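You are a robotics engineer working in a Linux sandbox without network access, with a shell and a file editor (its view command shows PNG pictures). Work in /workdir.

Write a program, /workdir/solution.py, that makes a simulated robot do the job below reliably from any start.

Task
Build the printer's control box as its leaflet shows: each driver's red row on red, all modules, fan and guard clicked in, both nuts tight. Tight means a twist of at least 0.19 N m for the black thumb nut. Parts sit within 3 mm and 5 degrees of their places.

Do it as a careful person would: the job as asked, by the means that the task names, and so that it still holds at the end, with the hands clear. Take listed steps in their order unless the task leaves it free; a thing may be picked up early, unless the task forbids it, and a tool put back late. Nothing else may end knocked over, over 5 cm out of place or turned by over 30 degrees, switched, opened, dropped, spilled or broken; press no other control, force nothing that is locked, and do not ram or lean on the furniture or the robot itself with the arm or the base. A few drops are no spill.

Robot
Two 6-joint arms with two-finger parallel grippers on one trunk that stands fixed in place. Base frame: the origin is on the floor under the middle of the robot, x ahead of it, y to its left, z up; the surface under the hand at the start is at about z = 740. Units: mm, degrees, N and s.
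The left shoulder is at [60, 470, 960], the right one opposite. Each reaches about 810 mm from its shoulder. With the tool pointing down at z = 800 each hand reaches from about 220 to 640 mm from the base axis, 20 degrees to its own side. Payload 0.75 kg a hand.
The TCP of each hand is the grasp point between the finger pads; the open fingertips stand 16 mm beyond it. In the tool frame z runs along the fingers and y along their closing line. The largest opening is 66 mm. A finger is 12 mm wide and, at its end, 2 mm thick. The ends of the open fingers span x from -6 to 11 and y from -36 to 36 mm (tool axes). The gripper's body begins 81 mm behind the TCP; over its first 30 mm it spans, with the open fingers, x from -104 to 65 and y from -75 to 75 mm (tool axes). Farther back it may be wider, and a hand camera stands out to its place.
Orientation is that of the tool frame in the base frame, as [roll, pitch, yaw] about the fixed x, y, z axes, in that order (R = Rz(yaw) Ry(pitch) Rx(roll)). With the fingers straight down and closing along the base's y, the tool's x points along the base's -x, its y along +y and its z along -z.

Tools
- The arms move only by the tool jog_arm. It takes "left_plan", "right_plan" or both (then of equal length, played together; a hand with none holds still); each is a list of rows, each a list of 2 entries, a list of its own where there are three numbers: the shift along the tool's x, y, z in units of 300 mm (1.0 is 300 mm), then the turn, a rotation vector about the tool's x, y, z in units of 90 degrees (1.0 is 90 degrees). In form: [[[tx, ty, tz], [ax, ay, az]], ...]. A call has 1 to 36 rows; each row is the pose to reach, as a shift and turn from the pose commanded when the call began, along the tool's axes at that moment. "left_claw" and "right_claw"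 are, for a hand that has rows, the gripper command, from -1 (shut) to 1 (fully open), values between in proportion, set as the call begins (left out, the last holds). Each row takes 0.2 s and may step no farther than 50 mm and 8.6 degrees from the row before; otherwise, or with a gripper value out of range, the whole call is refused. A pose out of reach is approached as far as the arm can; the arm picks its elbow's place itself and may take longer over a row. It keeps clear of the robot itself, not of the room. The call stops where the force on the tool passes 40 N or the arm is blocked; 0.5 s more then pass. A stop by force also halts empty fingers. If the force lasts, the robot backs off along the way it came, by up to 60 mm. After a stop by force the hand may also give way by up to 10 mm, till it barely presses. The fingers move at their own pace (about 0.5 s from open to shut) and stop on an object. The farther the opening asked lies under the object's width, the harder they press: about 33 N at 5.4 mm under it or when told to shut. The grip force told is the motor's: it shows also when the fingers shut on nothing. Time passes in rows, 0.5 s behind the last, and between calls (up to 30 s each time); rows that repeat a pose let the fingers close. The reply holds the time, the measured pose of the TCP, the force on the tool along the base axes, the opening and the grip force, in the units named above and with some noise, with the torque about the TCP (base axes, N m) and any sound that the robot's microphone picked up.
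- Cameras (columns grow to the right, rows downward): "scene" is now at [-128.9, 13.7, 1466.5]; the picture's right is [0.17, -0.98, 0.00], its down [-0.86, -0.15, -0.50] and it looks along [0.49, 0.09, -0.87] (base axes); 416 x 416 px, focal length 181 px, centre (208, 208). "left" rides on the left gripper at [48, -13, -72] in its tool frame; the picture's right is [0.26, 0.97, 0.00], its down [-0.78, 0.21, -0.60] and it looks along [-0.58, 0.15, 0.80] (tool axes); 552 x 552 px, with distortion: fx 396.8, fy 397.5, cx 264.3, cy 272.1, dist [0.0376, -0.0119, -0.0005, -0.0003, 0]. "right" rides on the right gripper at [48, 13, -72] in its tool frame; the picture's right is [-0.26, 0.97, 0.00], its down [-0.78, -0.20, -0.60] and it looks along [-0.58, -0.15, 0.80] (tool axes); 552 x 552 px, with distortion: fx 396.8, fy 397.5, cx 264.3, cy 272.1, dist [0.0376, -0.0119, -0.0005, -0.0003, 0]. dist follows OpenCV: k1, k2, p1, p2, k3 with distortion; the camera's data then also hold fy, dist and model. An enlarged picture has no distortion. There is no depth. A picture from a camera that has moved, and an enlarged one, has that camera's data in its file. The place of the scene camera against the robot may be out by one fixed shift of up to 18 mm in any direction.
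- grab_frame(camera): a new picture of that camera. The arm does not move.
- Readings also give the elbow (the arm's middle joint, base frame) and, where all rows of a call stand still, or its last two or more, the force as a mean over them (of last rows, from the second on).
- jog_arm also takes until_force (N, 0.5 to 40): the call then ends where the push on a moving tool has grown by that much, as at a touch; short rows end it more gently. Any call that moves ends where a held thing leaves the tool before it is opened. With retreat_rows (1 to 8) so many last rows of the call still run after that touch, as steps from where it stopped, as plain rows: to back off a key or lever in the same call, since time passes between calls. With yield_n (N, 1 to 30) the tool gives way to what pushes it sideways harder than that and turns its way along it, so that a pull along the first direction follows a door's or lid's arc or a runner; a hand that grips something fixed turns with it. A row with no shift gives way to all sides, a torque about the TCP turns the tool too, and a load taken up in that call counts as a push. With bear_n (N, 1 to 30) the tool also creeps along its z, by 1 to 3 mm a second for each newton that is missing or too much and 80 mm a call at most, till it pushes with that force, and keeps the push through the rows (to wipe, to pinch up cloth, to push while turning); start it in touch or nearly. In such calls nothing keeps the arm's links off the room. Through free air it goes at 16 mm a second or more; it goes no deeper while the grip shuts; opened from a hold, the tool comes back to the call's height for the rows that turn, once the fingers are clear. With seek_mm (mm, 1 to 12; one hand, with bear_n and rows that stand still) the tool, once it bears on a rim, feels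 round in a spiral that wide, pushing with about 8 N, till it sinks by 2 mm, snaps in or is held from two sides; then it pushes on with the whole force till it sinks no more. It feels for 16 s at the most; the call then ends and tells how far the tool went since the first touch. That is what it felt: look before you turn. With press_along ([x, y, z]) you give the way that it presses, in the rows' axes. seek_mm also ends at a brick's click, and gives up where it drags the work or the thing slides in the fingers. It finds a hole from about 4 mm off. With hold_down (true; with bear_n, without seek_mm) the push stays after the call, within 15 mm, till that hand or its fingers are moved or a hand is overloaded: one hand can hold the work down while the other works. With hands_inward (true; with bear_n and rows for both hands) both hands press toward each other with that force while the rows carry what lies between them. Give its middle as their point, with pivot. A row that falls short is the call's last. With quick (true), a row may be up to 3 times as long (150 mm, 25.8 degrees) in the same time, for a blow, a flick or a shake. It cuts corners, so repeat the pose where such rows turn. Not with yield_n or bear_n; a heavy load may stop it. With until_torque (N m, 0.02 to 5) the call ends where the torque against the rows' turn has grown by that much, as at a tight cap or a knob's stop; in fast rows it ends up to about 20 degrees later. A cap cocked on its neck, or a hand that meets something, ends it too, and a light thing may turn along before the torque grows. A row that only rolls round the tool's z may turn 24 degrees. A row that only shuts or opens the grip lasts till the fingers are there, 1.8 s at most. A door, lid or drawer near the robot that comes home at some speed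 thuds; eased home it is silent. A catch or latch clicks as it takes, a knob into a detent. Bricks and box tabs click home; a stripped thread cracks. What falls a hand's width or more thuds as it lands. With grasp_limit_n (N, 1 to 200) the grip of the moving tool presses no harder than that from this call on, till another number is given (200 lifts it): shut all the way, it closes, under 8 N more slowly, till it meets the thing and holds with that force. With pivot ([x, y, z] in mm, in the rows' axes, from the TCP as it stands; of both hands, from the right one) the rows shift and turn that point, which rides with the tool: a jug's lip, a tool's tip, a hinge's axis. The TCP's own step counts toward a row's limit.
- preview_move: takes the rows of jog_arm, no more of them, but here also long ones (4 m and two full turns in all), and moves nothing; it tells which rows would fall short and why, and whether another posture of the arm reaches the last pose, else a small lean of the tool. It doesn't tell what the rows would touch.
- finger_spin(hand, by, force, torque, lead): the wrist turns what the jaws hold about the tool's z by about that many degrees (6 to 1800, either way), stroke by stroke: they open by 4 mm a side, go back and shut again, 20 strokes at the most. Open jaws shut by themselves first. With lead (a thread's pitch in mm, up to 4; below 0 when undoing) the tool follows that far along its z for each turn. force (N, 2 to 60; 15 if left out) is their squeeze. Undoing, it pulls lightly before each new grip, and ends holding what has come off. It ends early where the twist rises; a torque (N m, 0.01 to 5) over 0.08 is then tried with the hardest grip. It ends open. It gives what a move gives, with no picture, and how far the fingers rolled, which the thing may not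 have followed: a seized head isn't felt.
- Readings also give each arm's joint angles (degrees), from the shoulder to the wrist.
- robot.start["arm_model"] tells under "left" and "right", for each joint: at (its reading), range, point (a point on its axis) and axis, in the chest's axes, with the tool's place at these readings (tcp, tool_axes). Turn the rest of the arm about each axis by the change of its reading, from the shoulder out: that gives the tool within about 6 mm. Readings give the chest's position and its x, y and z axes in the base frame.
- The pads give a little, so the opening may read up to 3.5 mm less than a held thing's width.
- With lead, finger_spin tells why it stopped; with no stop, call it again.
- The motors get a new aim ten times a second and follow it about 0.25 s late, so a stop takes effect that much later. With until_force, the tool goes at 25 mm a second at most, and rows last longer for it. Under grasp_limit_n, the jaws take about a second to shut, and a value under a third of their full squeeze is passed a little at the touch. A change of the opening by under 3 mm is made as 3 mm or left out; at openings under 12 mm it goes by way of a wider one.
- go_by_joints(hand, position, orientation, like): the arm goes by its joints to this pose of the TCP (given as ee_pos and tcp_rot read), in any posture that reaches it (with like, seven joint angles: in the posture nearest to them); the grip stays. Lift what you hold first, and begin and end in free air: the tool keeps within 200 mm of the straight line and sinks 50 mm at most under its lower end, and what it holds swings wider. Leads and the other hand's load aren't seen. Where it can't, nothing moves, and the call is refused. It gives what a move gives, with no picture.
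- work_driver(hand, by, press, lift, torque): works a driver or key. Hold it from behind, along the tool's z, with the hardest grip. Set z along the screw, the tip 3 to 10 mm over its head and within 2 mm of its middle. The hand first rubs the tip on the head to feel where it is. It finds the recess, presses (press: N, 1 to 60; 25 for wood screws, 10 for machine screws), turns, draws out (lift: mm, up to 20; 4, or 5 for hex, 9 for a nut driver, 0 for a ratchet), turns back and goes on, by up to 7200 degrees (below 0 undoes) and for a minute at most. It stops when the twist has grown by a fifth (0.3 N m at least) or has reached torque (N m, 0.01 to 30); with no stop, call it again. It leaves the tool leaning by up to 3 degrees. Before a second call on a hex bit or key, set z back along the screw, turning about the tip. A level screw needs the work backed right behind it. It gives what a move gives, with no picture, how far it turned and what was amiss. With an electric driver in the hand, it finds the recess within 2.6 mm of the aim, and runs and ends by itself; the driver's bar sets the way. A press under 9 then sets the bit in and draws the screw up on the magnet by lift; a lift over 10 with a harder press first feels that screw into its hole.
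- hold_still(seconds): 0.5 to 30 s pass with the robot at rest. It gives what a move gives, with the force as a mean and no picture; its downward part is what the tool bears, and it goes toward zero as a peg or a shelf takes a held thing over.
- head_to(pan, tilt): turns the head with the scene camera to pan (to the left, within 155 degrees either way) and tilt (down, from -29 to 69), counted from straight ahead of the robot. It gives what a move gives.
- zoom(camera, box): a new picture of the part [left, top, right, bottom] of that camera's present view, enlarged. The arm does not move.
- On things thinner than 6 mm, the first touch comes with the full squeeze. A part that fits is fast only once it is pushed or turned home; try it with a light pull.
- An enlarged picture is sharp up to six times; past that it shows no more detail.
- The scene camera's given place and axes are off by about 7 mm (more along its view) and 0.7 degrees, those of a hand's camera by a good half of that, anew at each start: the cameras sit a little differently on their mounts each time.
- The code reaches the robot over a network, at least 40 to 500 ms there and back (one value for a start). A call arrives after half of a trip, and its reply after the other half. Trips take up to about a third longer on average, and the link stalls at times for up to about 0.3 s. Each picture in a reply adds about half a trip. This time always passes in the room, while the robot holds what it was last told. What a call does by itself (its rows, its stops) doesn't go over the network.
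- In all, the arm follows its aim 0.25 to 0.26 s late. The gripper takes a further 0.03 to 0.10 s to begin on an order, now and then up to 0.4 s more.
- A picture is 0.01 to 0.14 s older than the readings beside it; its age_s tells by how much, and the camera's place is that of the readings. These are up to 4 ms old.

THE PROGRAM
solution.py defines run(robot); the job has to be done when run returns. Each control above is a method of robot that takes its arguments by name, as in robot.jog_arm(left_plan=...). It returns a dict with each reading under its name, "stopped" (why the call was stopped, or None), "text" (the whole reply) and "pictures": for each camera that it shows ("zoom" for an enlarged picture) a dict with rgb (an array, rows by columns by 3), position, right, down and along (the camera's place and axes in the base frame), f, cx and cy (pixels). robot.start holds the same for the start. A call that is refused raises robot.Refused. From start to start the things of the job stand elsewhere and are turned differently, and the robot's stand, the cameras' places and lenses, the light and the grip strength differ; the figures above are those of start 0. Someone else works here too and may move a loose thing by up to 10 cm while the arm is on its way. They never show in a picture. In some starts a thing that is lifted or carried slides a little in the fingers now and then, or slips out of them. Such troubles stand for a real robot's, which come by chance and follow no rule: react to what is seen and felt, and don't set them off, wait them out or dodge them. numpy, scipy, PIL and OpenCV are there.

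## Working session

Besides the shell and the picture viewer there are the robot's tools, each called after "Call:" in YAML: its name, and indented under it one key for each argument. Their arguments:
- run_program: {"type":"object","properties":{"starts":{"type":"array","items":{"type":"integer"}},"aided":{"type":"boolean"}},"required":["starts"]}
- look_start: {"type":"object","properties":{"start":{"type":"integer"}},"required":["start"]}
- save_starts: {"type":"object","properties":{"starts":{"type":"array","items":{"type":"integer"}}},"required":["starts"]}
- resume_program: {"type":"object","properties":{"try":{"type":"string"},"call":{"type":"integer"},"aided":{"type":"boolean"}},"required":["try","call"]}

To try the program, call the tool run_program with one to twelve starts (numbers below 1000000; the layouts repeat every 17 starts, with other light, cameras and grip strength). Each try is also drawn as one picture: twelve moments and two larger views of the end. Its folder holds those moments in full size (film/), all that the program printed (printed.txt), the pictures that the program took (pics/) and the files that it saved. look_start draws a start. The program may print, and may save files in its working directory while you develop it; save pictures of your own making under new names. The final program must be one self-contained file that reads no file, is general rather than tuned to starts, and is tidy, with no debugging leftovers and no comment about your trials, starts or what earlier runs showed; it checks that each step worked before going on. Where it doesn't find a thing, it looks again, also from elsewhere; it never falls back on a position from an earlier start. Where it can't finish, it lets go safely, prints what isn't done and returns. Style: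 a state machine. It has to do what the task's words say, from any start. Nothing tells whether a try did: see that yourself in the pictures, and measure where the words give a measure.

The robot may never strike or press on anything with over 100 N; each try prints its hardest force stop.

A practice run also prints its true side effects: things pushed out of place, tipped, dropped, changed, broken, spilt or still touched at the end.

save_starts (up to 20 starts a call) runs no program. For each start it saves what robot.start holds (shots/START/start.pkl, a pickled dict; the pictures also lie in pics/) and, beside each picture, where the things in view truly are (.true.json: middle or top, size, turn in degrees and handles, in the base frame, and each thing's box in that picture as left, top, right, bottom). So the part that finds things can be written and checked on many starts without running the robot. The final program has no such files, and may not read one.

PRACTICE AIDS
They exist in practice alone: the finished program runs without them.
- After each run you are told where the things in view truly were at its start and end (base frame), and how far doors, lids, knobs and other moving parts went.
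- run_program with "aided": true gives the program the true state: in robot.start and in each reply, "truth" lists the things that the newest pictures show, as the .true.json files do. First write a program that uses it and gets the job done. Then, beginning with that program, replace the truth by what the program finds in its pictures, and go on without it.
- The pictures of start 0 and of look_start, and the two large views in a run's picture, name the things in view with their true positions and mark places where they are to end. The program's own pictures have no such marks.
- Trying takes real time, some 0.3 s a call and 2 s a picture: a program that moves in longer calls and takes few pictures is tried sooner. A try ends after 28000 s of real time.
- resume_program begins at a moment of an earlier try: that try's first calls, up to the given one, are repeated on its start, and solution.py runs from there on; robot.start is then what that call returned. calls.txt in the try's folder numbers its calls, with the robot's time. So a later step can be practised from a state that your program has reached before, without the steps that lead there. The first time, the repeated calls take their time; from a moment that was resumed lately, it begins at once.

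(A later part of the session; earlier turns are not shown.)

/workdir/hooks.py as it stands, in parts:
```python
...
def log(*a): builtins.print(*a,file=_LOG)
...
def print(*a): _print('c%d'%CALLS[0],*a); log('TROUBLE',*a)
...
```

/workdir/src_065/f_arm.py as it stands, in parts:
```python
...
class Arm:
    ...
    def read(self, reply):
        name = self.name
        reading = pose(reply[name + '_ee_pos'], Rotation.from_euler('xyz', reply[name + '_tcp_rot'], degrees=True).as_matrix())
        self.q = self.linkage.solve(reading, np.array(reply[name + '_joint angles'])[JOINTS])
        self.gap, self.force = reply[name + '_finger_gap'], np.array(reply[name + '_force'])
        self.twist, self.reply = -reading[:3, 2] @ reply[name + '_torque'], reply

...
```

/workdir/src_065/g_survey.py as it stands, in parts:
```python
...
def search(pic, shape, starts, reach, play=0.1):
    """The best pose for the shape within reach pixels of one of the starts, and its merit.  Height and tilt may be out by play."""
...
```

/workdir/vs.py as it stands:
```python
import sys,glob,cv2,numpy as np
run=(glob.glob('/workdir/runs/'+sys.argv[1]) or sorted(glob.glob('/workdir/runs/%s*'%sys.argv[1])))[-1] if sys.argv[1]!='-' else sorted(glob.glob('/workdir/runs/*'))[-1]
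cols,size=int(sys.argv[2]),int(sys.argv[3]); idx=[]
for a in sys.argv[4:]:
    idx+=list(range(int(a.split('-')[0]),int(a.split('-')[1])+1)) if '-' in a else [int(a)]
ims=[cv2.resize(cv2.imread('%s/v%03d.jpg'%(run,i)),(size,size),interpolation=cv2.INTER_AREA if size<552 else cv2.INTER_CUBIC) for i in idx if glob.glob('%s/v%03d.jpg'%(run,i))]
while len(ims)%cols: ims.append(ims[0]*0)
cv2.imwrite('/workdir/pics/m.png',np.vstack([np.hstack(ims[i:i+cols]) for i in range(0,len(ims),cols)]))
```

```bash
cd /workdir; cat src/d_vision.py src/e_fingers.py src/g_survey.py; cat B L S; cat hooks.py
```

```text
# ---------------------------------------------------------------- fitting models to pictures

TONES = np.array([[0.33, 0.33, 0.33], [0.7, -0.7, 0.0], [-0.35, -0.35, 0.7]], 'f4').T


class Picture:
    """A picture without distortion, from a camera at the pose `at`."""

    def __init__(self, data, at):
        self.f, self.centre, self.at = data['f'], np.array([data['cx'], data['cy']]) - 0.5, at
        self.rgb = data['rgb']
        self.size = self.rgb.shape[0]
        self.tones = self.rgb.astype('f4') @ TONES
        self.clear = np.ones(self.rgb.shape[:2], np.uint8)
        self.reliefs = {}

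    def within(self, frame):
        """The same picture for poses that are given in this frame."""
        other = copy.copy(self)
        other.at = inv(frame) @ self.at
        return other

    def project(self, T, points):
        X = apply(inv(self.at) @ T, points)
        return X[:, :2] / np.maximum(X[:, 2:], 1.0) * self.f + self.centre

    def rays(self, pixels):
        return np.c_[(pixels - self.centre) / self.f, np.ones(len(pixels))] @ self.at[:3, :3].T

    def shows(self, pixels, margin=3):
        inside = ((pixels > margin) & (pixels < self.size - 1 - margin)).all(1)
        cell = np.clip(pixels, 0, self.size - 1).astype(int)
        return inside & (self.clear[cell[:, 1], cell[:, 0]] > 0)

    def trace(self, things, pixels):
        """Depth, colour and index of the thing (a shape with its pose) that each pixel should show."""
        rays = self.rays(pixels)
        depth, colour = np.full(len(rays), np.inf), np.tile(np.array(WOOD, float), (len(rays), 1))
        index = np.full(len(rays), -1)
        for k, (shape, T) in enumerate(things):
            d, c = shape.cast(apply(inv(T), self.at[:3, 3]), rays @ T[:3, :3])
            nearer = d < depth
            depth[nearer], colour[nearer], index[nearer] = d[nearer], c[nearer], k
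        return depth, colour, index

    def motion(self, T, points):
        """How the points' pixels move with a step of T (see nudged): an N x 2 x 6 array."""
        arm = points @ T[:3, :3].T
        X = (arm + T[:3, 3] - self.at[:3, 3]) @ self.at[:3, :3]
        lens = np.zeros((len(X), 2, 3))
        lens[:, 0, 0] = lens[:, 1, 1] = 1
        lens[:, :, 2] = -X[:, :2] / X[:, 2:]
        lens = lens @ self.at[:3, :3].T * (self.f / X[:, 2])[:, None, None]
        return np.concatenate([lens, np.cross(arm[:, None], lens) * np.pi / 180], axis=2)

    def outline(self, shape, T):
        """The box (left, top, right, bottom) that holds the shape's image."""
        pixels = self.project(T, shape.corners().reshape(-1, 3))
        return np.r_[pixels.min(0), pixels.max(0)]

    def hide(self, T, points, margin):
        """Leave out the convex patch that the points span, and margin pixels round it."""
        hull = cv2.convexHull(np.clip(self.project(T, points), -20000, 20000).astype(np.int32))
        cv2.fillConvexPoly(self.clear, hull, 0)
        cv2.polylines(self.clear, [hull], True, 0, 2 * int(margin) + 1)
        self.reliefs = {}

    def relief(self, factor, width):
        if (factor, width) not in self.reliefs:
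            size = self.size // factor
            crop = slice(0, size * factor)
            tones = cv2.resize(self.tones[crop, crop], (size, size), interpolation=cv2.INTER_AREA)
            clear = cv2.resize(self.clear[crop, crop] * 255, (size, size), interpolation=cv2.INTER_AREA) > 250
            self.reliefs[factor, width] = relief(tones, clear, width)
        return self.reliefs[factor, width]


def relief(tones, clear, width):
    """Local contrast, levelled so that no bright spot outweighs the rest."""
    weight = clear.astype('f4')[..., None]
    tones = tones * weight

    def mean(sigma):
        return cv2.GaussianBlur(tones, (0, 0), sigma) / (cv2.GaussianBlur(weight, (0, 0), sigma)[..., None] + 1e-3)

    detail = (mean(0.8) - mean(width)) * weight
    return detail / np.sqrt((detail ** 2).sum(2, keepdims=True) + 12.0 ** 2)


def sketch(pic, things, factor, width, beyond=0):
    """The relief that the first thing should give in the shrunk picture, with its corner and 3-D points."""
    shape, T = things[0]
    size = pic.size // factor
    box = (pic.outline(shape, T) / factor + (-6, -6, 7, 7)).astype(int)
    left, top, right, bottom = np.clip(box, -beyond, size + beyond)
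    if right - left < 14 or bottom - top < 14:
        return None
    rows, columns = np.mgrid[top:bottom, left:right]
    pixels = (np.c_[columns.ravel(), rows.ravel()] + 0.5) * factor - 0.5
    depth, colour, index = pic.trace(things, pixels)
    own = (index == 0).reshape(rows.shape)
    if own.sum() < 30:
        return None
    points = apply(inv(T), pic.at[:3, 3] + pic.rays(pixels) * np.where(index == 0, depth, 0)[:, None])
    near = cv2.dilate(own.astype(np.uint8), np.ones((9, 9), np.uint8))
    tones = colour.astype('f4').reshape(*rows.shape, 3) @ TONES
    return relief(tones, np.ones_like(own), width) * near[..., None], np.array([left, top]), points.reshape(*rows.shape, 3), own


def solve_points(pic, T, points, pixels, prior, noise):
    """The pose near the prior (pose, spreads) that lays the points on the pixels."""
    for scale in (6, 3, 1.5, 1, 1):
        miss = pixels - pic.project(T, points)
        weight = 1 / (1 + (miss ** 2).sum(1) / (scale * noise) ** 2) / noise ** 2
        J = pic.motion(T, points)
        stiffness = np.diag(1 / np.asarray(prior[1], float) ** 2)
        T = nudged(T, np.linalg.solve(np.einsum('nki,n,nkj->ij', J, weight, J) + stiffness,
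                                      np.einsum('nki,n,nk->i', J, weight, miss) + stiffness @ between(T, prior[0])))
    return T


def slide_match(pic, things, spread, reach, turns=(0,), sizes=(1,), detail=100):
    """Slide the first thing's sketch over the picture, by up to reach pixels.  Gives its pose and the likeness."""
    shape, T = things[0]
    box = pic.outline(shape, T)
    factor = int(np.clip(round(max(box[2:] - box[:2]) / detail), 1, 4))
    steps = int(min(reach, pic.size) / factor) + 1
    drawn = sketch(pic, things, factor, 4.0, min(steps, 40))
    if drawn is None:
        return T, 0.0
    pattern, corner, points, own = drawn
    seen = pic.relief(factor, 4.0)
    pad = steps + 41
    seen = cv2.copyMakeBorder(seen, pad, pad, pad, pad, cv2.BORDER_CONSTANT)
    height, width = own.shape
    left, top = corner + pad - steps
    window = seen[top:top + height + 2 * steps, left:left + width + 2 * steps]
    best = (-1.0, None)
    for turn in turns:
        for size in sizes:
            warp = cv2.getRotationMatrix2D((width / 2, height / 2), turn, size)
            warped = cv2.warpAffine(pattern, warp, (width, height))
            _, score, _, where = cv2.minMaxLoc(cv2.matchTemplate(window, warped, cv2.TM_CCORR))
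            score /= np.sqrt((warped ** 2).sum() * (pattern ** 2).sum()) + 1e-6
            if score > best[0]:
                warp[:, 2] += corner + where - steps
                best = (score, warp)
    rows, columns = np.nonzero(own)
    some = np.linspace(0, len(rows) - 1, 40).astype(int)
    pixels = (np.c_[columns[some], rows[some], np.ones(40)] @ best[1].T + 0.5) * factor - 0.5
    chosen = points[rows[some], columns[some]]
    start = nudged(T, np.r_[np.diff(pic.rays(np.array([pic.project(T, chosen).mean(0), pixels.mean(0)])), axis=0)[0]
                            * (inv(pic.at) @ T)[2, 3], 0, 0, 0])
    return solve_points(pic, start, chosen, pixels, (T, spread), 4.0 * factor), best[0]


def patch_match(pic, things, prior, factor, steps=5):
    """Refine the first thing's pose by sliding small patches of its sketch."""
    T = things[0][1]
    drawn = sketch(pic, things, factor, 3.0)
    if drawn is None:
        return T
    pattern, corner, points, own = drawn
    seen = cv2.copyMakeBorder(pic.relief(factor, 3.0), steps, steps, steps, steps, cv2.BORDER_CONSTANT)
    half = 10
    marks, pixels = [], []
    strength = cv2.cornerMinEigenVal(np.abs(pattern).sum(2) + pattern[..., 0] + pattern[..., 1], 9) * own
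    for _ in range(60):
        _, peak, _, (column, row) = cv2.minMaxLoc(strength)
        if peak < 1e-3:
            break
        cv2.circle(strength, (column, row), 8, 0, -1)
        top, left = max(row - half, 0), max(column - half, 0)
        patch = pattern[top:row + half + 1, left:column + half + 1]
        y, x = top + corner[1], left + corner[0]
        window = seen[y:y + patch.shape[0] + 2 * steps, x:x + patch.shape[1] + 2 * steps]
        _, score, _, where = cv2.minMaxLoc(cv2.matchTemplate(window, patch, cv2.TM_CCORR_NORMED))
        if score > 0.45:
            marks.append(points[row, column])
            pixels.append((corner + (column, row) + where - steps + 0.5) * factor - 0.5)
    if len(marks) < 4:
        return T
    return solve_points(pic, T, np.array(marks), np.array(pixels), prior, 0.8 * factor)


def visible_edges(pic, things, spacing):
    """The first thing's visible edge points, their normals in the picture, and the change of tone across them."""
    shape, T = things[0]
    points, ways = shape.edge_points(apply(inv(T), pic.at[:3, 3]), spacing / pic.f)
    pixels = pic.project(T, points)
    keep = np.nonzero(pic.shows(pixels))[0]
    depth = pic.trace(things, pixels[keep])[0]
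    keep = keep[depth > apply(inv(pic.at) @ T, points[keep])[:, 2] - 0.15]
    across = unit(pic.project(T, points[keep] + 0.1 * ways[keep]) - pixels[keep])[:, ::-1] * (1, -1)
    colour = pic.trace(things, np.vstack([pixels[keep] + 1.2 * across, pixels[keep] - 1.2 * across]))[1]
    change = (colour[:len(keep)] - colour[len(keep):]) @ TONES
    marked = np.linalg.norm(change, axis=1) > 12
    return points[keep[marked]], across[marked], unit(change[marked]), keep[marked]


def edge_profiles(pic, pixels, across, change, reach):
    """Along each normal, the peaks of the expected change of tone: their offsets and strengths (0 to 1)."""
    offsets = np.arange(-reach - 1.0, reach + 1.01, 0.5)
    line = pixels[:, None] + offsets[:, None] * across[:, None]
    tones = 0
    for side in (-1.5, 0, 1.5):
        where = (line + side * across[:, None, ::-1] * (1, -1)).astype('f4')
        tones = tones + cv2.remap(pic.tones, where, None, cv2.INTER_CUBIC, borderMode=cv2.BORDER_REPLICATE) / 3
    slope = (tones[:, 3:] - tones[:, :-3]) / 1.5
    rise = np.einsum('nkc,nc->nk', slope, change)
    size = np.linalg.norm(slope, axis=2) + 1e-6
    value = np.maximum(rise, 0) * np.sqrt(np.clip(rise / size, 0, 1))
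    before, here, after = value[:, :-2], value[:, 1:-1], value[:, 2:]
    peak = (here > before) & (here >= after)
    where = offsets[1:-4] + 0.75 + 0.25 * (after - before) / np.maximum(2 * here - before - after, 1e-6) * peak
    return where, peak * here ** 2 / (here ** 2 + 5.0 ** 2)


def nearest_peaks(where, strength, expected, width):
    pick = np.argmax(strength * np.exp(-0.5 * ((where - expected[:, None]) / width) ** 2), axis=1)
    rows = np.arange(len(pick))
    miss = where[rows, pick] - expected
    return miss, strength[rows, pick] / (1 + (miss / width) ** 2) ** 2


def edge_fit(pics, things, prior, reaches=(6, 3)):
    """Fit the first thing's edges.  Gives its pose, the share of edges found and the pose's stiffness."""
    shape, T = things[0]
    base = np.diag(1 / np.asarray(prior[1], float) ** 2)
    stiffness, share = base, 0.0
    for reach in reaches:
        rows = []
        for pic in pics:
            box = np.clip(pic.outline(shape, T), 0, pic.size)
            spacing = np.clip(max(box[2:] - box[:2]) / 50, 3, 8)
            points, across, change, _ = visible_edges(pic, [(shape, T)] + list(things[1:]), spacing)
            if len(points):
                rows.append((np.einsum('nk,nki->ni', across, pic.motion(T, points)),
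                             *edge_profiles(pic, pic.project(T, points), across, change, reach)))
        if sum(len(row[0]) for row in rows) < 12:
            return T, 0.0, base
        J, where, strength = (np.vstack(part) for part in zip(*rows))
        step, trust = np.zeros(6), min(1.0, 150 / len(J))
        for width in np.geomspace(0.6 * reach, 0.8, 6):
            miss, weight = nearest_peaks(where, strength, J @ step, width)
            stiffness = J.T @ (J * weight[:, None]) * trust + base
            step += np.linalg.solve(stiffness, J.T @ (weight * miss) * trust + base @ (between(T, prior[0]) - step))
        miss, weight = nearest_peaks(where, strength, J @ step, 1.5)
        T, share = nudged(T, step), weight.mean()
    return T, share, stiffness


def locate(pic, things, doubt, spread):
    """Fit the first thing, which may lie doubt mm from its given pose.  Gives its pose and the share of edges found."""
    shape, T = things[0]
    prior, others = (T, spread), list(things[1:])
    reach = doubt * pic.f / norm(T[:3, 3] - pic.at[:3, 3])
    if reach > 14:
        turn = min(2 * spread[5], 9)
        T, _ = slide_match(pic, things, spread, reach, (-turn, -turn / 2, 0, turn / 2, turn), (0.94, 1, 1.06))
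    if reach > 5:
        box = np.clip(pic.outline(shape, T), 0, pic.size)
        factor = int(np.clip(max(box[2:] - box[:2]) / 130, 1, 3))
        for factor in (factor, max(factor - 1, 1 + (factor > 1))):
            T = patch_match(pic, [(shape, T)] + others, prior, factor)
    return max((edge_fit([pic], [(variant, T)] + others, prior)[:2] for variant in shape.variants or [shape]), key=lambda fit: fit[1])


# ---------------------------------------------------------------- the fingers as their own camera sees them

MOUNTS = {'left': pose((48.2, -12.7, -73.9), rot((-31.16, -23.98, 72.44))),
          'right': pose((48.2, 13.3, -73.9), rot((-25.69, -33.37, 100.8)))}
TIP_X, TIP_Z = 2.1, 16.0
# Corners of a finger in the tool frame, with y counted outward from its pad.
TIP_FRONT, TIP_BACK, TIP_OUTER = (7.03, -0.06, 16), (-2.85, 0, 16.4), (7.03, 2.44, 16)
SHANK_OUTER, SHANK_BACK = (15.17, 19.65, -24), (-17.21, 3.95, -24)
BLADE = np.array([TIP_FRONT, TIP_BACK, TIP_OUTER, (-2.85, 2.5, 16.4), (17, 4.5, -33), (17, 23.5, -33), (-28, 6.5, -54), (-28, 25, -54)])
KNUCKLE = np.array([(x, y, z) for x, z in ((13, -30), (23, -42), (27, -49), (22, -66), (-28, -54)) for y in (5 - (z + 33) / 8.5, 26.5)])


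def finger(points, side, gap):
    return np.asarray(points, float) * (1, side, 1) + (0, side * gap / 2, 0)


def hide_fingers(pic, tool, gap):
    for side in (-1, 1):
        for piece in (BLADE, KNUCKLE):
            pic.hide(tool, finger(piece, side, gap), 2 + pic.f / 300)


def lattice(low, high, spacing):
    return np.stack(np.meshgrid(*(np.linspace(a, b, int((b - a) / spacing) + 2) for a, b in zip(low, high))), 3).reshape(-1, 3)


def hand_points(mount, gap):
    """Points all over the fingers, the camera and the gripper's body, in the tool frame."""
    share = np.r_[np.linspace(0, 0.5, 8), 0.65, 0.8, 1][:, None, None]
    blade = (BLADE[:4] + share * (BLADE[[4, 6, 5, 7]] - BLADE[:4])).reshape(-1, 3)
    fingers = [finger(np.vstack([blade, KNUCKLE]), side, gap) for side in (-1, 1)]
    return np.vstack(fingers + [apply(mount, lattice((-22, -22, -20), (22, 22, 0), 14)), lattice((-104, -75, -111), (65, 75, -81), 31)])


def finger_edges(gap):
    """Points on the fingers' outlines, the outlines' directions, and the way into the finger."""
    points, ways, inward = [], [], []
    for side in (-1, 1):
        for a, b, count, way_in in ((TIP_FRONT, TIP_BACK, 8, (0, 1, -1)), (TIP_BACK, SHANK_BACK, 16, (1, 1, 0)),
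                                    (TIP_OUTER, SHANK_OUTER, 16, (-1, -1, 0))):
            a, b = finger([a, b], side, gap)
            points += list(a + (b - a) * np.linspace(0.1, 0.9, count)[:, None])
            ways += [unit(b - a)] * count
            inward += [np.multiply(way_in, (1, side, 1))] * count
    return np.array(points), np.array(ways), np.array(inward)


def fit_mount(shots, nominal):
    """The camera's pose on the tool, from (picture data, opening) pairs; and the share of edges found."""
    pics = [(Picture(data, nominal), gap) for data, gap in shots]
    base = np.diag(1 / np.array([4, 4, 4, 0.4, 0.4, 0.4]) ** 2)
    brighter = unit((1, 0.1, -0.15))
    to_camera = nominal[:3, 3]
    frame = start = pose(to_camera)
    for reach in (40, 24, 12, 5, 3):
        rows = []
        for pic, gap in pics:
            points, ways, inward = finger_edges(gap)
            points = points - to_camera
            pixels = pic.project(frame, points)
            across = unit(pic.project(frame, points + 0.1 * ways) - pixels)[:, ::-1] * (1, -1)
            across *= -np.sign(((pic.project(frame, points + 0.1 * inward) - pixels) * across).sum(1))[:, None]
            where, strength = edge_profiles(pic, pixels, across, np.tile(brighter, (len(pixels), 1)), reach)
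            inner = cv2.remap(pic.tones[..., 0], (pixels[:, None] + (where[..., None] - 3) * across[:, None]).astype('f4'), None, cv2.INTER_LINEAR)
            rows.append((np.einsum('nk,nki->ni', across, pic.motion(frame, points)), where,
                         strength * pic.shows(pixels)[:, None] / (1 + (inner / 70) ** 4)))
        J, where, strength = (np.vstack(part) for part in zip(*rows))
        step = np.zeros(6)
        for width in np.geomspace(0.7 * reach, 1.0, 10):
            miss, weight = nearest_peaks(where, strength, J @ step, width)
            step += np.linalg.solve(J.T @ (J * weight[:, None]) + base, J.T @ (weight * miss) + base @ (between(frame, start) - step))
        frame = nudged(frame, step)
    return start @ inv(frame) @ nominal, nearest_peaks(where, strength, J @ step, 1.5)[1].mean()


# ---------------------------------------------------------------- the table as the head camera sees it

FAR, LEFT = 730.0, 480.0
SPOTS = list(itertools.product((325, 595), (-212, 65, 342)))


def camera_pose(data):
    axes = np.column_stack([data['right'], data['down'], data['along']])
    return pose(data['position'], Rotation.from_matrix(axes).as_matrix())


def top_view(pics):
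    """The pictures of one camera as a single one that looks straight down, with a pixel for each mm of table."""
    x, y, z = pics[0].at[:3, 3]
    size = 960
    data = {'f': z - TABLE, 'cx': LEFT + 60 - y, 'cy': FAR + 190 - x, 'rgb': np.zeros((size, size, 3), np.uint8)}
    at = pose((x, y, z), [[0, -1, 0], [-1, 0, 0], [0, 0, -1]])
    rows, columns = np.mgrid[:size, :size]
    ground = at[:3, 3] + data['f'] * Picture(data, at).rays(np.c_[columns.ravel(), rows.ravel()])
    total, count = np.zeros((size, size, 3), 'f4'), np.zeros((size, size, 1), 'f4')
    for pic in pics:
        where = pic.project(np.eye(4), ground).reshape(size, size, 2).astype('f4')
        weight = np.maximum(np.minimum(where - 1, pic.size - 2 - where).min(2, keepdims=True), 0) ** 2
        total += weight * cv2.remap(pic.rgb, where, None, cv2.INTER_CUBIC)
        count += weight
    view = Picture(dict(data, rgb=(total / (count + 1e-6)).astype(np.uint8)), at)
    view.clear = (count[..., 0] > 0).astype(np.uint8)
    return view


def colour_match(pic, things):
    """How well the hue and the brightness of the first thing agree with the picture, from 0 to 1."""
    box = np.clip(pic.outline(*things[0]), 0, pic.size)
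    pixels = np.stack(np.meshgrid(np.linspace(box[0], box[2], 30), np.linspace(box[1], box[3], 30)), 2).reshape(-1, 2)
    pixels = pixels[pic.shows(pixels)]
    _, colour, index = pic.trace(things, pixels)
    if (index == 0).sum() < 10:
        return 0.0
    seen = pic.rgb[pixels[:, 1].round().astype(int), pixels[:, 0].round().astype(int)]
    ratio = np.log(seen[index == 0].mean(0) + 20) - np.log(colour[index == 0].mean(0) + 20)
    return float(np.exp(-0.5 * (((ratio - ratio.mean()) ** 2).sum() / 0.3 ** 2 + (ratio.mean() + 0.25) ** 2 / 0.5 ** 2)))


def search(pic, shape, starts, reach, play=0.1):
    """The best pose for the shape within reach pixels of one of the starts, and its merit.  Height and tilt may be out by play."""
    spread, sizes = (500, 500, 2 * play, 0.1, 0.1, 30), (0.9, 1, 1.1) if play > 1 else (1,)
    found = [slide_match(pic, [(shape, T)], spread, reach, sizes=sizes, detail=40) for T in starts]
    best, tried = (None, 0.0), []
    for T, _ in sorted(found, key=lambda entry: -entry[1]):
        if len(tried) >= 6 or any(norm(between(T, other) / (15, 15, 30, 20, 20, 20)) < 1 for other in tried):
            continue
        tried.append(T)
        T, _ = slide_match(pic, [(shape, T)], spread, 15, np.arange(-9, 10, 3), np.sqrt(sizes))
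        prior = (T, (10, 10, play, play, play, 10))
        if play > 1:
            T, share = locate(pic, [(shape, T)], 5, prior[1])
        else:
            T, share, _ = edge_fit([pic], [(shape, T)], prior, (4, 2))
        _, likeness = slide_match(pic, [(shape, T)], spread, 1)
        merit = (share * max(likeness, 0) * colour_match(pic, [(shape, T)])) ** (1 / 3)
        if merit > best[1]:
            best = (T, merit)
    return best
#!/bin/bash
# B RUN CALL [extra python]  -> resume build ; B -> fresh build
cd /workdir
if [ -z "$1" ] || [ "$1" = "-" ]; then (cat src/*.py hooks.py; echo "$2"; echo "def run(robot):
    job=JOB[0]=Job(Counting(robot)); drive(job,job.begin,globals().get('UNTIL'))") > solution.py
else (cat src/*.py hooks.py; echo "RESUME=('$( [ -d runs/$1 ] && echo $1 || basename $(ls -d runs/$1*|tail -1))',$2)"; echo "$3"; cat x9.py) > solution.py; fi
python -c "import solution" && rm -f log.txt
#!/bin/bash
# show the log of the last (or given) run, squeezed
if [ -d "runs/$1" ] && [ -n "$1" ]; then d=runs/$1; else d=$(ls -d runs/${1:-}* | tail -1); fi
sed 's/  */ /g; s/\[ /[/g; s/ \]/]/g; s/\.\([] ]\)/\1/g' $d/log.txt
#!/bin/bash
# short summary of a run's log
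./L $1 | awk '/^-- approach/{printf "\n%s |",substr($0,13)} /^-- back_off/{printf " BACK"} /^-- (recover|put_back|refind|search|retry|fetch)/{printf " %s",toupper($2)} /TROUBLE/{printf " {%s}",$0} /close_in/{match($0,/miss \[[^]]*\]/); printf " %s m%s",$1,substr($0,RSTART+5,RLENGTH-5)} /^-- (lower|back_off)/{match(last,/proud \[[^]]*\]/); if(!w) printf " e%s",substr(last,RSTART+6,RLENGTH-6)} /proud/{last=$0; w=/wiggle|close_in/} /wiggle/{match($0,/proud \[[^]]*\]/); printf " w%s",substr($0,RSTART+6,RLENGTH-6)} /heard|stopped/{sub(/^ *<[0-9]+ [a-z_]+> /,""); printf " <%s>",substr($0,1,60); h=1} / bear /{if(h){match($0,/proud.*\] gap/); printf " %s",substr($0,RSTART+6,RLENGTH-10)}; h=0} / release doubt/{match($0,/share.*\]/); printf " => %s",substr($0,RSTART+6,RLENGTH-6)} END{print ""}' | sed -E 's/(\.[0-9])[0-9]/\1/g; s/moved //'

# ======== development hooks (not part of the final program)
import pickle,io,os,sys,time
np.set_printoptions(precision=2,suppress=True,linewidth=200)
SHOTS=[]; CALLS=[0]; TRUTH=[]; JOB=[None]; FOCUS=[]
_LOG=open('log.txt','w',buffering=1)
import builtins
def log(*a): builtins.print(*a,file=_LOG)
class Counting:
    def __init__(s,r): s.__dict__['r']=r
    def __getattr__(s,k):
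        v=getattr(s.r,k)
        if k in('start','Refused') or not callable(v): return v
        def f(**a):
            CALLS[0]+=1; r=v(**a)
            extra=[l for l in r['text'].split('\n') if not l.startswith(('time_s','left_','right_','chest','head pan','left joints','right joints','stops so far'))]
            if k!='zoom' and extra: log('   <%d %s>'%(CALLS[0],k),' | '.join(extra)[:700])
            if 'truth' in r: TRUTH[:]=r['truth']
            return r
        return f
def draw(pic,things,im=None,col=(0,255,255)):
    if im is None: im=pic.rgb.copy(); im[pic.clear==0,2]|=48
    try:
        P=visible_edges(pic,things,4)[0]
        for u in pic.project(things[0][1],P): im[int(round(u[1])),int(round(u[0]))]=col
    except Exception as e: pass
    return im
def keep(im,text=''):
    im=np.ascontiguousarray(im); cv2.putText(im,'%d c%d %s'%(len(SHOTS),CALLS[0],text),(3,14),0,.5,(255,255,0),1)
    cv2.imwrite('v%03d.jpg'%len(SHOTS),im[...,::-1],[1,93]); SHOTS.append(1); return len(SHOTS)-1
_locate=locate
def locate(pic,things,doubt,spread,*a,**k):
    t0=time.time(); T,s=_locate(pic,things,doubt,spread,*a,**k); t0=time.time()-t0
    n=keep(draw(pic,[(things[0][0],T)]+list(things[1:])),'%.2f'%s)
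    log('   v%d c%d %s doubt %g share %.2f moved'%(n,CALLS[0],sys._getframe(1).f_code.co_name,doubt,s),between(things[0][1],T),'%.1fs'%t0)
    return T,s
def _wrap(name):
    f=getattr(Arm,name)
    def g(s,*a,**k):
        try: return f(s,*a,**k)
        finally:
            held=[t for t in JOB[0].things if t.base is s] if JOB[0] else []
            x=''
            if name=='move': x='err %s'%between(a[-1],s.tool)
            elif name=='close_in': FOCUS[:]=a; x='miss %s askew %s'%(s.miss(*a[:2]),between(a[0],s.tool)[3:])
            elif a: x=str(a[0])
            if held and JOB[0].place and norm(JOB[0].proud())<80: x+=' proud %s'%JOB[0].proud()
            if name=='roll': x+=' q %.1f twist %.2f'%(s.q[5],s.twist)
            log(' c%d %s %s %s F%s gap %.1f/%.0f'%(CALLS[0],s.name[0],name,x,np.round(s.force,0),s.gap,s.reply[s.name+'_grip_force']))
    setattr(Arm,name,g)
for _n in ('wiggle','move','slide','roll','close_in','rest','claw'): _wrap(_n)
_GL={}
def _globals():
    if not _GL:
        for k,m in enumerate(MODULES): _GL['m%d'%k]=m
        _GL.update(DRIVER=DRIVER,TERMINAL=TERMINAL,SLEEVE=SLEEVE,NUT=NUT)
        for k,v in list(globals().items()):
            if isinstance(v,type) and v.__module__==__name__: _GL['c'+k]=v
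    return _GL
def save_state(job,name):
    class P(pickle.Pickler):
        def persistent_id(s,o):
            if isinstance(o,Counting): return 'robot'
            for k,v in _globals().items():
                if o is v: return k
    with open('state_%d.pkl'%CALLS[0],'wb') as f: P(f).dump((job,CALLS[0]))
    log('== state',name,'at call',CALLS[0])
def load_state(path,robot):
    class U(pickle.Unpickler):
        def persistent_load(s,k): return robot if k=='robot' else _globals()[k]
    job,CALLS[0]=U(open(path,'rb')).load(); JOB[0]=job; return job

def snapshot(job):
    for a in job.arms: keep(a.picture().rgb.copy(),a.name)
    for a in job.arms: job.park(a)
    keep(job.overview().rgb.copy())
_print=builtins.print
def print(*a): _print('c%d'%CALLS[0],*a); log('TROUBLE',*a)
def drive(job,state,until=None):
    t0=time.time()
    while state:
        n=state.__name__
        if n in('choose','offer','approach','screw','recover','search','refind','regrip','retake'): job._next=n; save_state(job,n)
        name=job.part.name
        log('--',n,name, '%s tilt %.0f %s'%(job.arm.name[0],180-tilt_of(job.grip),'' if job.place is job.part.place else 'stage' if job.place else 'fetch') if n=='approach' else '','@%.0fs'%(time.time()-t0) if n=='choose' else '')
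        if until and until(job,n): return
        if n=='give_up':
            try: keep(job.arm.picture().rgb.copy())
            except Exception: pass
            if job.part in job.modules and not job.holding():
                job.arm.claw(66); job.park(job.arm); keep(job.overview().rgb.copy())
                job.part.fitted=True; job.things.remove(job.part); job.part.put(None,shift(0,0,0)); state=job.choose; continue
        state=job.advance(state)
    _print('done %.0fs'%(time.time()-t0))
_search=search
def search(pic,shape,starts,reach,play=0.1):
    t0=time.time(); T,m=_search(pic,shape,starts,reach,play)
    log('   search merit %.2f'%m, None if T is None else (T[:3,3],round(yaw_of(T)),round(tilt_of(T))),'%.1fs'%(time.time()-t0)); return T,m
def UPGRADE(j):
    "bring a job pickled by an older source up to date"
    if not hasattr(j,'searches'): j.searches=collections.Counter()
    for t in j.things:
        if np.ndim(t.stand)==0:
            t.stand=shift(z=t.stand); t.play=1.0; t.yaws=range(-45,46,15)
    for t in j.nuts: t.shape=NUT; t.yaws=[0]
    for t in j.sleeves: t.shape=SLEEVE; t.yaws=[0]
    for t in j.modules: t.yaws=range(-180,181,15)
    for t in j.modules[-2:]: t.shape=TERMINAL
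    j.things[0].shape=stand_shape(); j.fan.floor=12.5
```

```bash
cd /workdir; ls runs | tail -14; ./L 065_start125 | awk '/== state approach at call 165/{p=1} p{print; n++} n>40{exit}'; cat sub.py x9.py
```

```text
063_start113
064_start113
065_start117
065_start118
065_start119
065_start120
065_start121
065_start122
065_start123
065_start124
065_start125
065_start126
065_start127
065_start128
== state approach at call 165
-- approach driver 3 r tilt 12 
 c166 r move err [1.94 -0.17 0.2 0.39 -0.32 0.1] F[3 1 5] gap 28.8/0
 v55 c167 look doubt 20 share 0.74 moved [0.31 0.11 -0.1 -0.18 -0.16 -0.05] 0.3s
 c168 r move err [0.54 0.99 1.02 -0.05 0.21 0.62] F[-13 -9 2] gap 28.8/0
 v56 c169 look doubt 3 share 0.72 moved [-0.19 -0.1 -0.15 -0.26 -0.03 0.06] 0.2s
-- grasp driver 3 
 c170 r slide [1.6 4.87 -12.2] F[-14 -7 4] gap 28.8/0
 c171 r slide [0.94 2.65 -7.13] F[-12 -7 4] gap 28.8/0
 c172 r slide [1.55 1.77 -4.33] F[-15 -8 4] gap 28.8/0
 c173 r rest F[9 4 -0] gap 14.2/33
 c174 r move err [-2.32 -1.73 -6.44 -0.34 0.59 -0.37] F[-1 -1 -11] gap 13.9/33
 v57 c175 look_in_hand doubt 2 share 0.75 moved [0.14 -0.14 1.15 0.11 0.16 -0.28] 0.2s
-- carry driver 3 
 c176 r move err [-1.46 -1.4 -0.03 -0.32 -0.29 0.2] proud [18.45 3.19 76.47] F[-4 -5 0] gap 13.9/33
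 v58 c177 look_in_hand doubt 2 share 0.72 moved [0.18 -0.11 1.08 0.14 -0.11 -0.17] 0.3s
 v59 c177 look doubt 10 share 0.05 moved [10.24 -2.45 -0.27 -0.01 0.01 -1.55] 0.4s
== state search at call 177
-- search driver 3 
 c178 r move err [-0.21 -0.94 -2.06 0.62 -0.26 0.09] F[-6 4 -8] gap 13.9/33
 <179 grab_frame> taken
 search merit 0.24 (array([305.92, 47.73, 759.6]), -94, 0) 0.7s
 c188 l move err [-1.26 -0.67 0.35 0.01 0.21 -0.01] F[-6 11 -3] gap 66.0/0
 v60 c189 search doubt 5 share 0.15 moved [-2.37 -0.02 2.57 1.17 -0.75 -0.5] 0.1s
 v61 c189 search doubt 5 share 0.12 moved [-0.77 0.6 2.15 1.59 -0.18 -0.12] 0.2s
 v62 c189 search doubt 5 share 0.06 moved [-0.99 0.62 3.24 1.91 -0.44 0.17] 0.1s
 v63 c189 search doubt 5 share 0.05 moved [0.47 -2.74 -0.09 2.35 -2.37 -0.22] 0.1s
 v64 c189 search doubt 5 share 0.08 moved [0.88 -0.05 -1.48 -0.72 0.3 -0.25] 0.1s
 v65 c189 search doubt 5 share 0.07 moved [0.31 0.48 0.33 -0.7 -0.6 0.56] 0.2s
 search merit 0.20 (array([329.75, 45.66, 787.44]), -93, 1) 1.5s
 c190 l move err [-0.29 -0.2 0.86 0.02 -0.01 -0.05] F[-6 10 -3] gap 66.0/0
 v66 c191 search doubt 5 share 0.16 moved [0.38 -0.11 0.85 -1.62 -4 1.28] 0.2s
 v67 c191 search doubt 5 share 0.14 moved [1.06 0.96 -0.59 1.61 -3.27 0.31] 0.2s
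 v68 c191 search doubt 5 share 0.07 moved [-0.48 0.39 4.04 -1.6 1.57 -0.55] 0.1s
 v69 c191 search doubt 5 share 0.09 moved [0.92 -0.93 -2.31 -1.49 -0.7 -0.97] 0.1s
 v70 c191 search doubt 5 share 0.04 moved [0.03 -1.97 -0.66 0.33 2.51 -1.18] 0.2s
 v71 c191 search doubt 5 share 0.08 moved [0 -0.53 -1.23 2.29 -1.6 0.63] 0.1s
 search merit 0.21 (array([325.62, 65.02, 792.68]), -95, 4) 1.9s
 c192 l move err [0.95 -1.03 0.1 0.14 -0.04 -0.13] F[-1 6 2] gap 66.0/0
 v72 c193 search doubt 5 share 0.10 moved [2.56 -1.07 -0.31 -0.28 -0.02 -0.07] 0.0s
 v73 c193 search doubt 5 share 0.02 moved [-0.05 -1.73 -0.76 -1.16 1.13 1.45] 0.2s
def sub(p,a,b):
    p='/workdir/'+p; s=open(p).read(); assert s.count(a)==1,(p,s.count(a),a); open(p,'w').write(s.replace(a,b))
def cut(p,a,b,new):
    p='/workdir/'+p; s=open(p).read(); i=s.index(a); k=s.index(b,i) if b else len(s); open(p,'w').write(s[:i]+new+s[k:])
def run(robot):
    job=load_state('/workdir/runs/%s/state_%d.pkl'%RESUME,Counting(robot))
    UPGRADE(job)
    if 'PATCH' in globals(): PATCH(job)
    drive(job,getattr(job,job._next),globals().get('UNTIL'))
```

```bash
cd /workdir; cat > q1.py <<'E'
import re,glob,numpy as np
rows=[]
for f in sorted(glob.glob('runs/06[25]_*/log.txt')):
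    L=open(f).read().split('\n')
    for i,l in enumerate(L):
        if l.startswith('-- grasp'):
            name=l[9:].strip()
            for m in L[i+1:i+8]:
                if 'move err' in m:
                    e=np.array(re.search(r'err \[(.*?)\]',m).group(1).split(),float); F=np.array(re.search(r'F\[(.*?)\]',m).group(1).split(),float)
                    rows.append((f[5:17],name,e[2],F[2])); break
for key in ('driver','relay','sink','radio','fuse','terminal','sleeve'):
    r=[x for x in rows if key in x[1]]
    z=np.array([x[2] for x in r]); F=np.array([x[3] for x in r])
    print(key,len(r),'z',np.percentile(z,[0,2,10,50,90,100]).round(1),'F',np.percentile(F,[0,2,10,50,90,100]))
print(sorted([x for x in rows if 'board' not in x[1] and 'hood' not in x[1]],key=lambda x:x[2])[:8])
E
python q1.py
```

```text
driver 118 z [-6.4 -2.7 -1.4  0.3  1.5  3.1] F [-11.  -9.  -8.  -7.  -7.  -6.]
relay 23 z [-2.3 -1.9 -1.2  0.   1.5  2.4] F [-9. -9. -8. -7. -7. -6.]
sink 23 z [-2.3 -2.2 -1.8  0.1  1.5  2.1] F [-9. -9. -8. -8. -7. -7.]
radio 23 z [-2.  -1.9 -1.6  0.6  2.   2.9] F [-8. -8. -8. -8. -6. -6.]
fuse 45 z [-2.1 -2.  -1.1  0.   1.3  2.7] F [-9.  -9.  -8.6 -8.  -7.  -6. ]
terminal 44 z [-2.7 -2.6 -1.8  0.2  1.2  2.1] F [-9. -9. -8. -8. -7. -6.]
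sleeve 65 z [-4.8 -4.6 -2.3  0.7  4.   7.6] F [-10.    -8.72  -8.    -7.    -6.    -4.  ]
[('065_start119', 'right nut', np.float64(-21.27), np.float64(-22.0)), ('065_start125', 'driver 3', np.float64(-6.44), np.float64(-11.0)), ('062_start115', 'fan', np.float64(-5.99), np.float64(-8.0)), ('062_start116', 'fan', np.float64(-5.68), np.float64(-7.0)), ('065_start121', 'fan guard', np.float64(-5.31), np.float64(-8.0)), ('065_start121', 'fan', np.float64(-5.26), np.float64(-8.0)), ('062_start105', 'fan', np.float64(-5.08), np.float64(-7.0)), ('065_start124', 'left sleeve', np.float64(-4.76), np.float64(-9.0))]
```

```bash
cd /workdir; python vs.py 065_start125 3 500 56 57 58; echo ok
```

```text
ok
```

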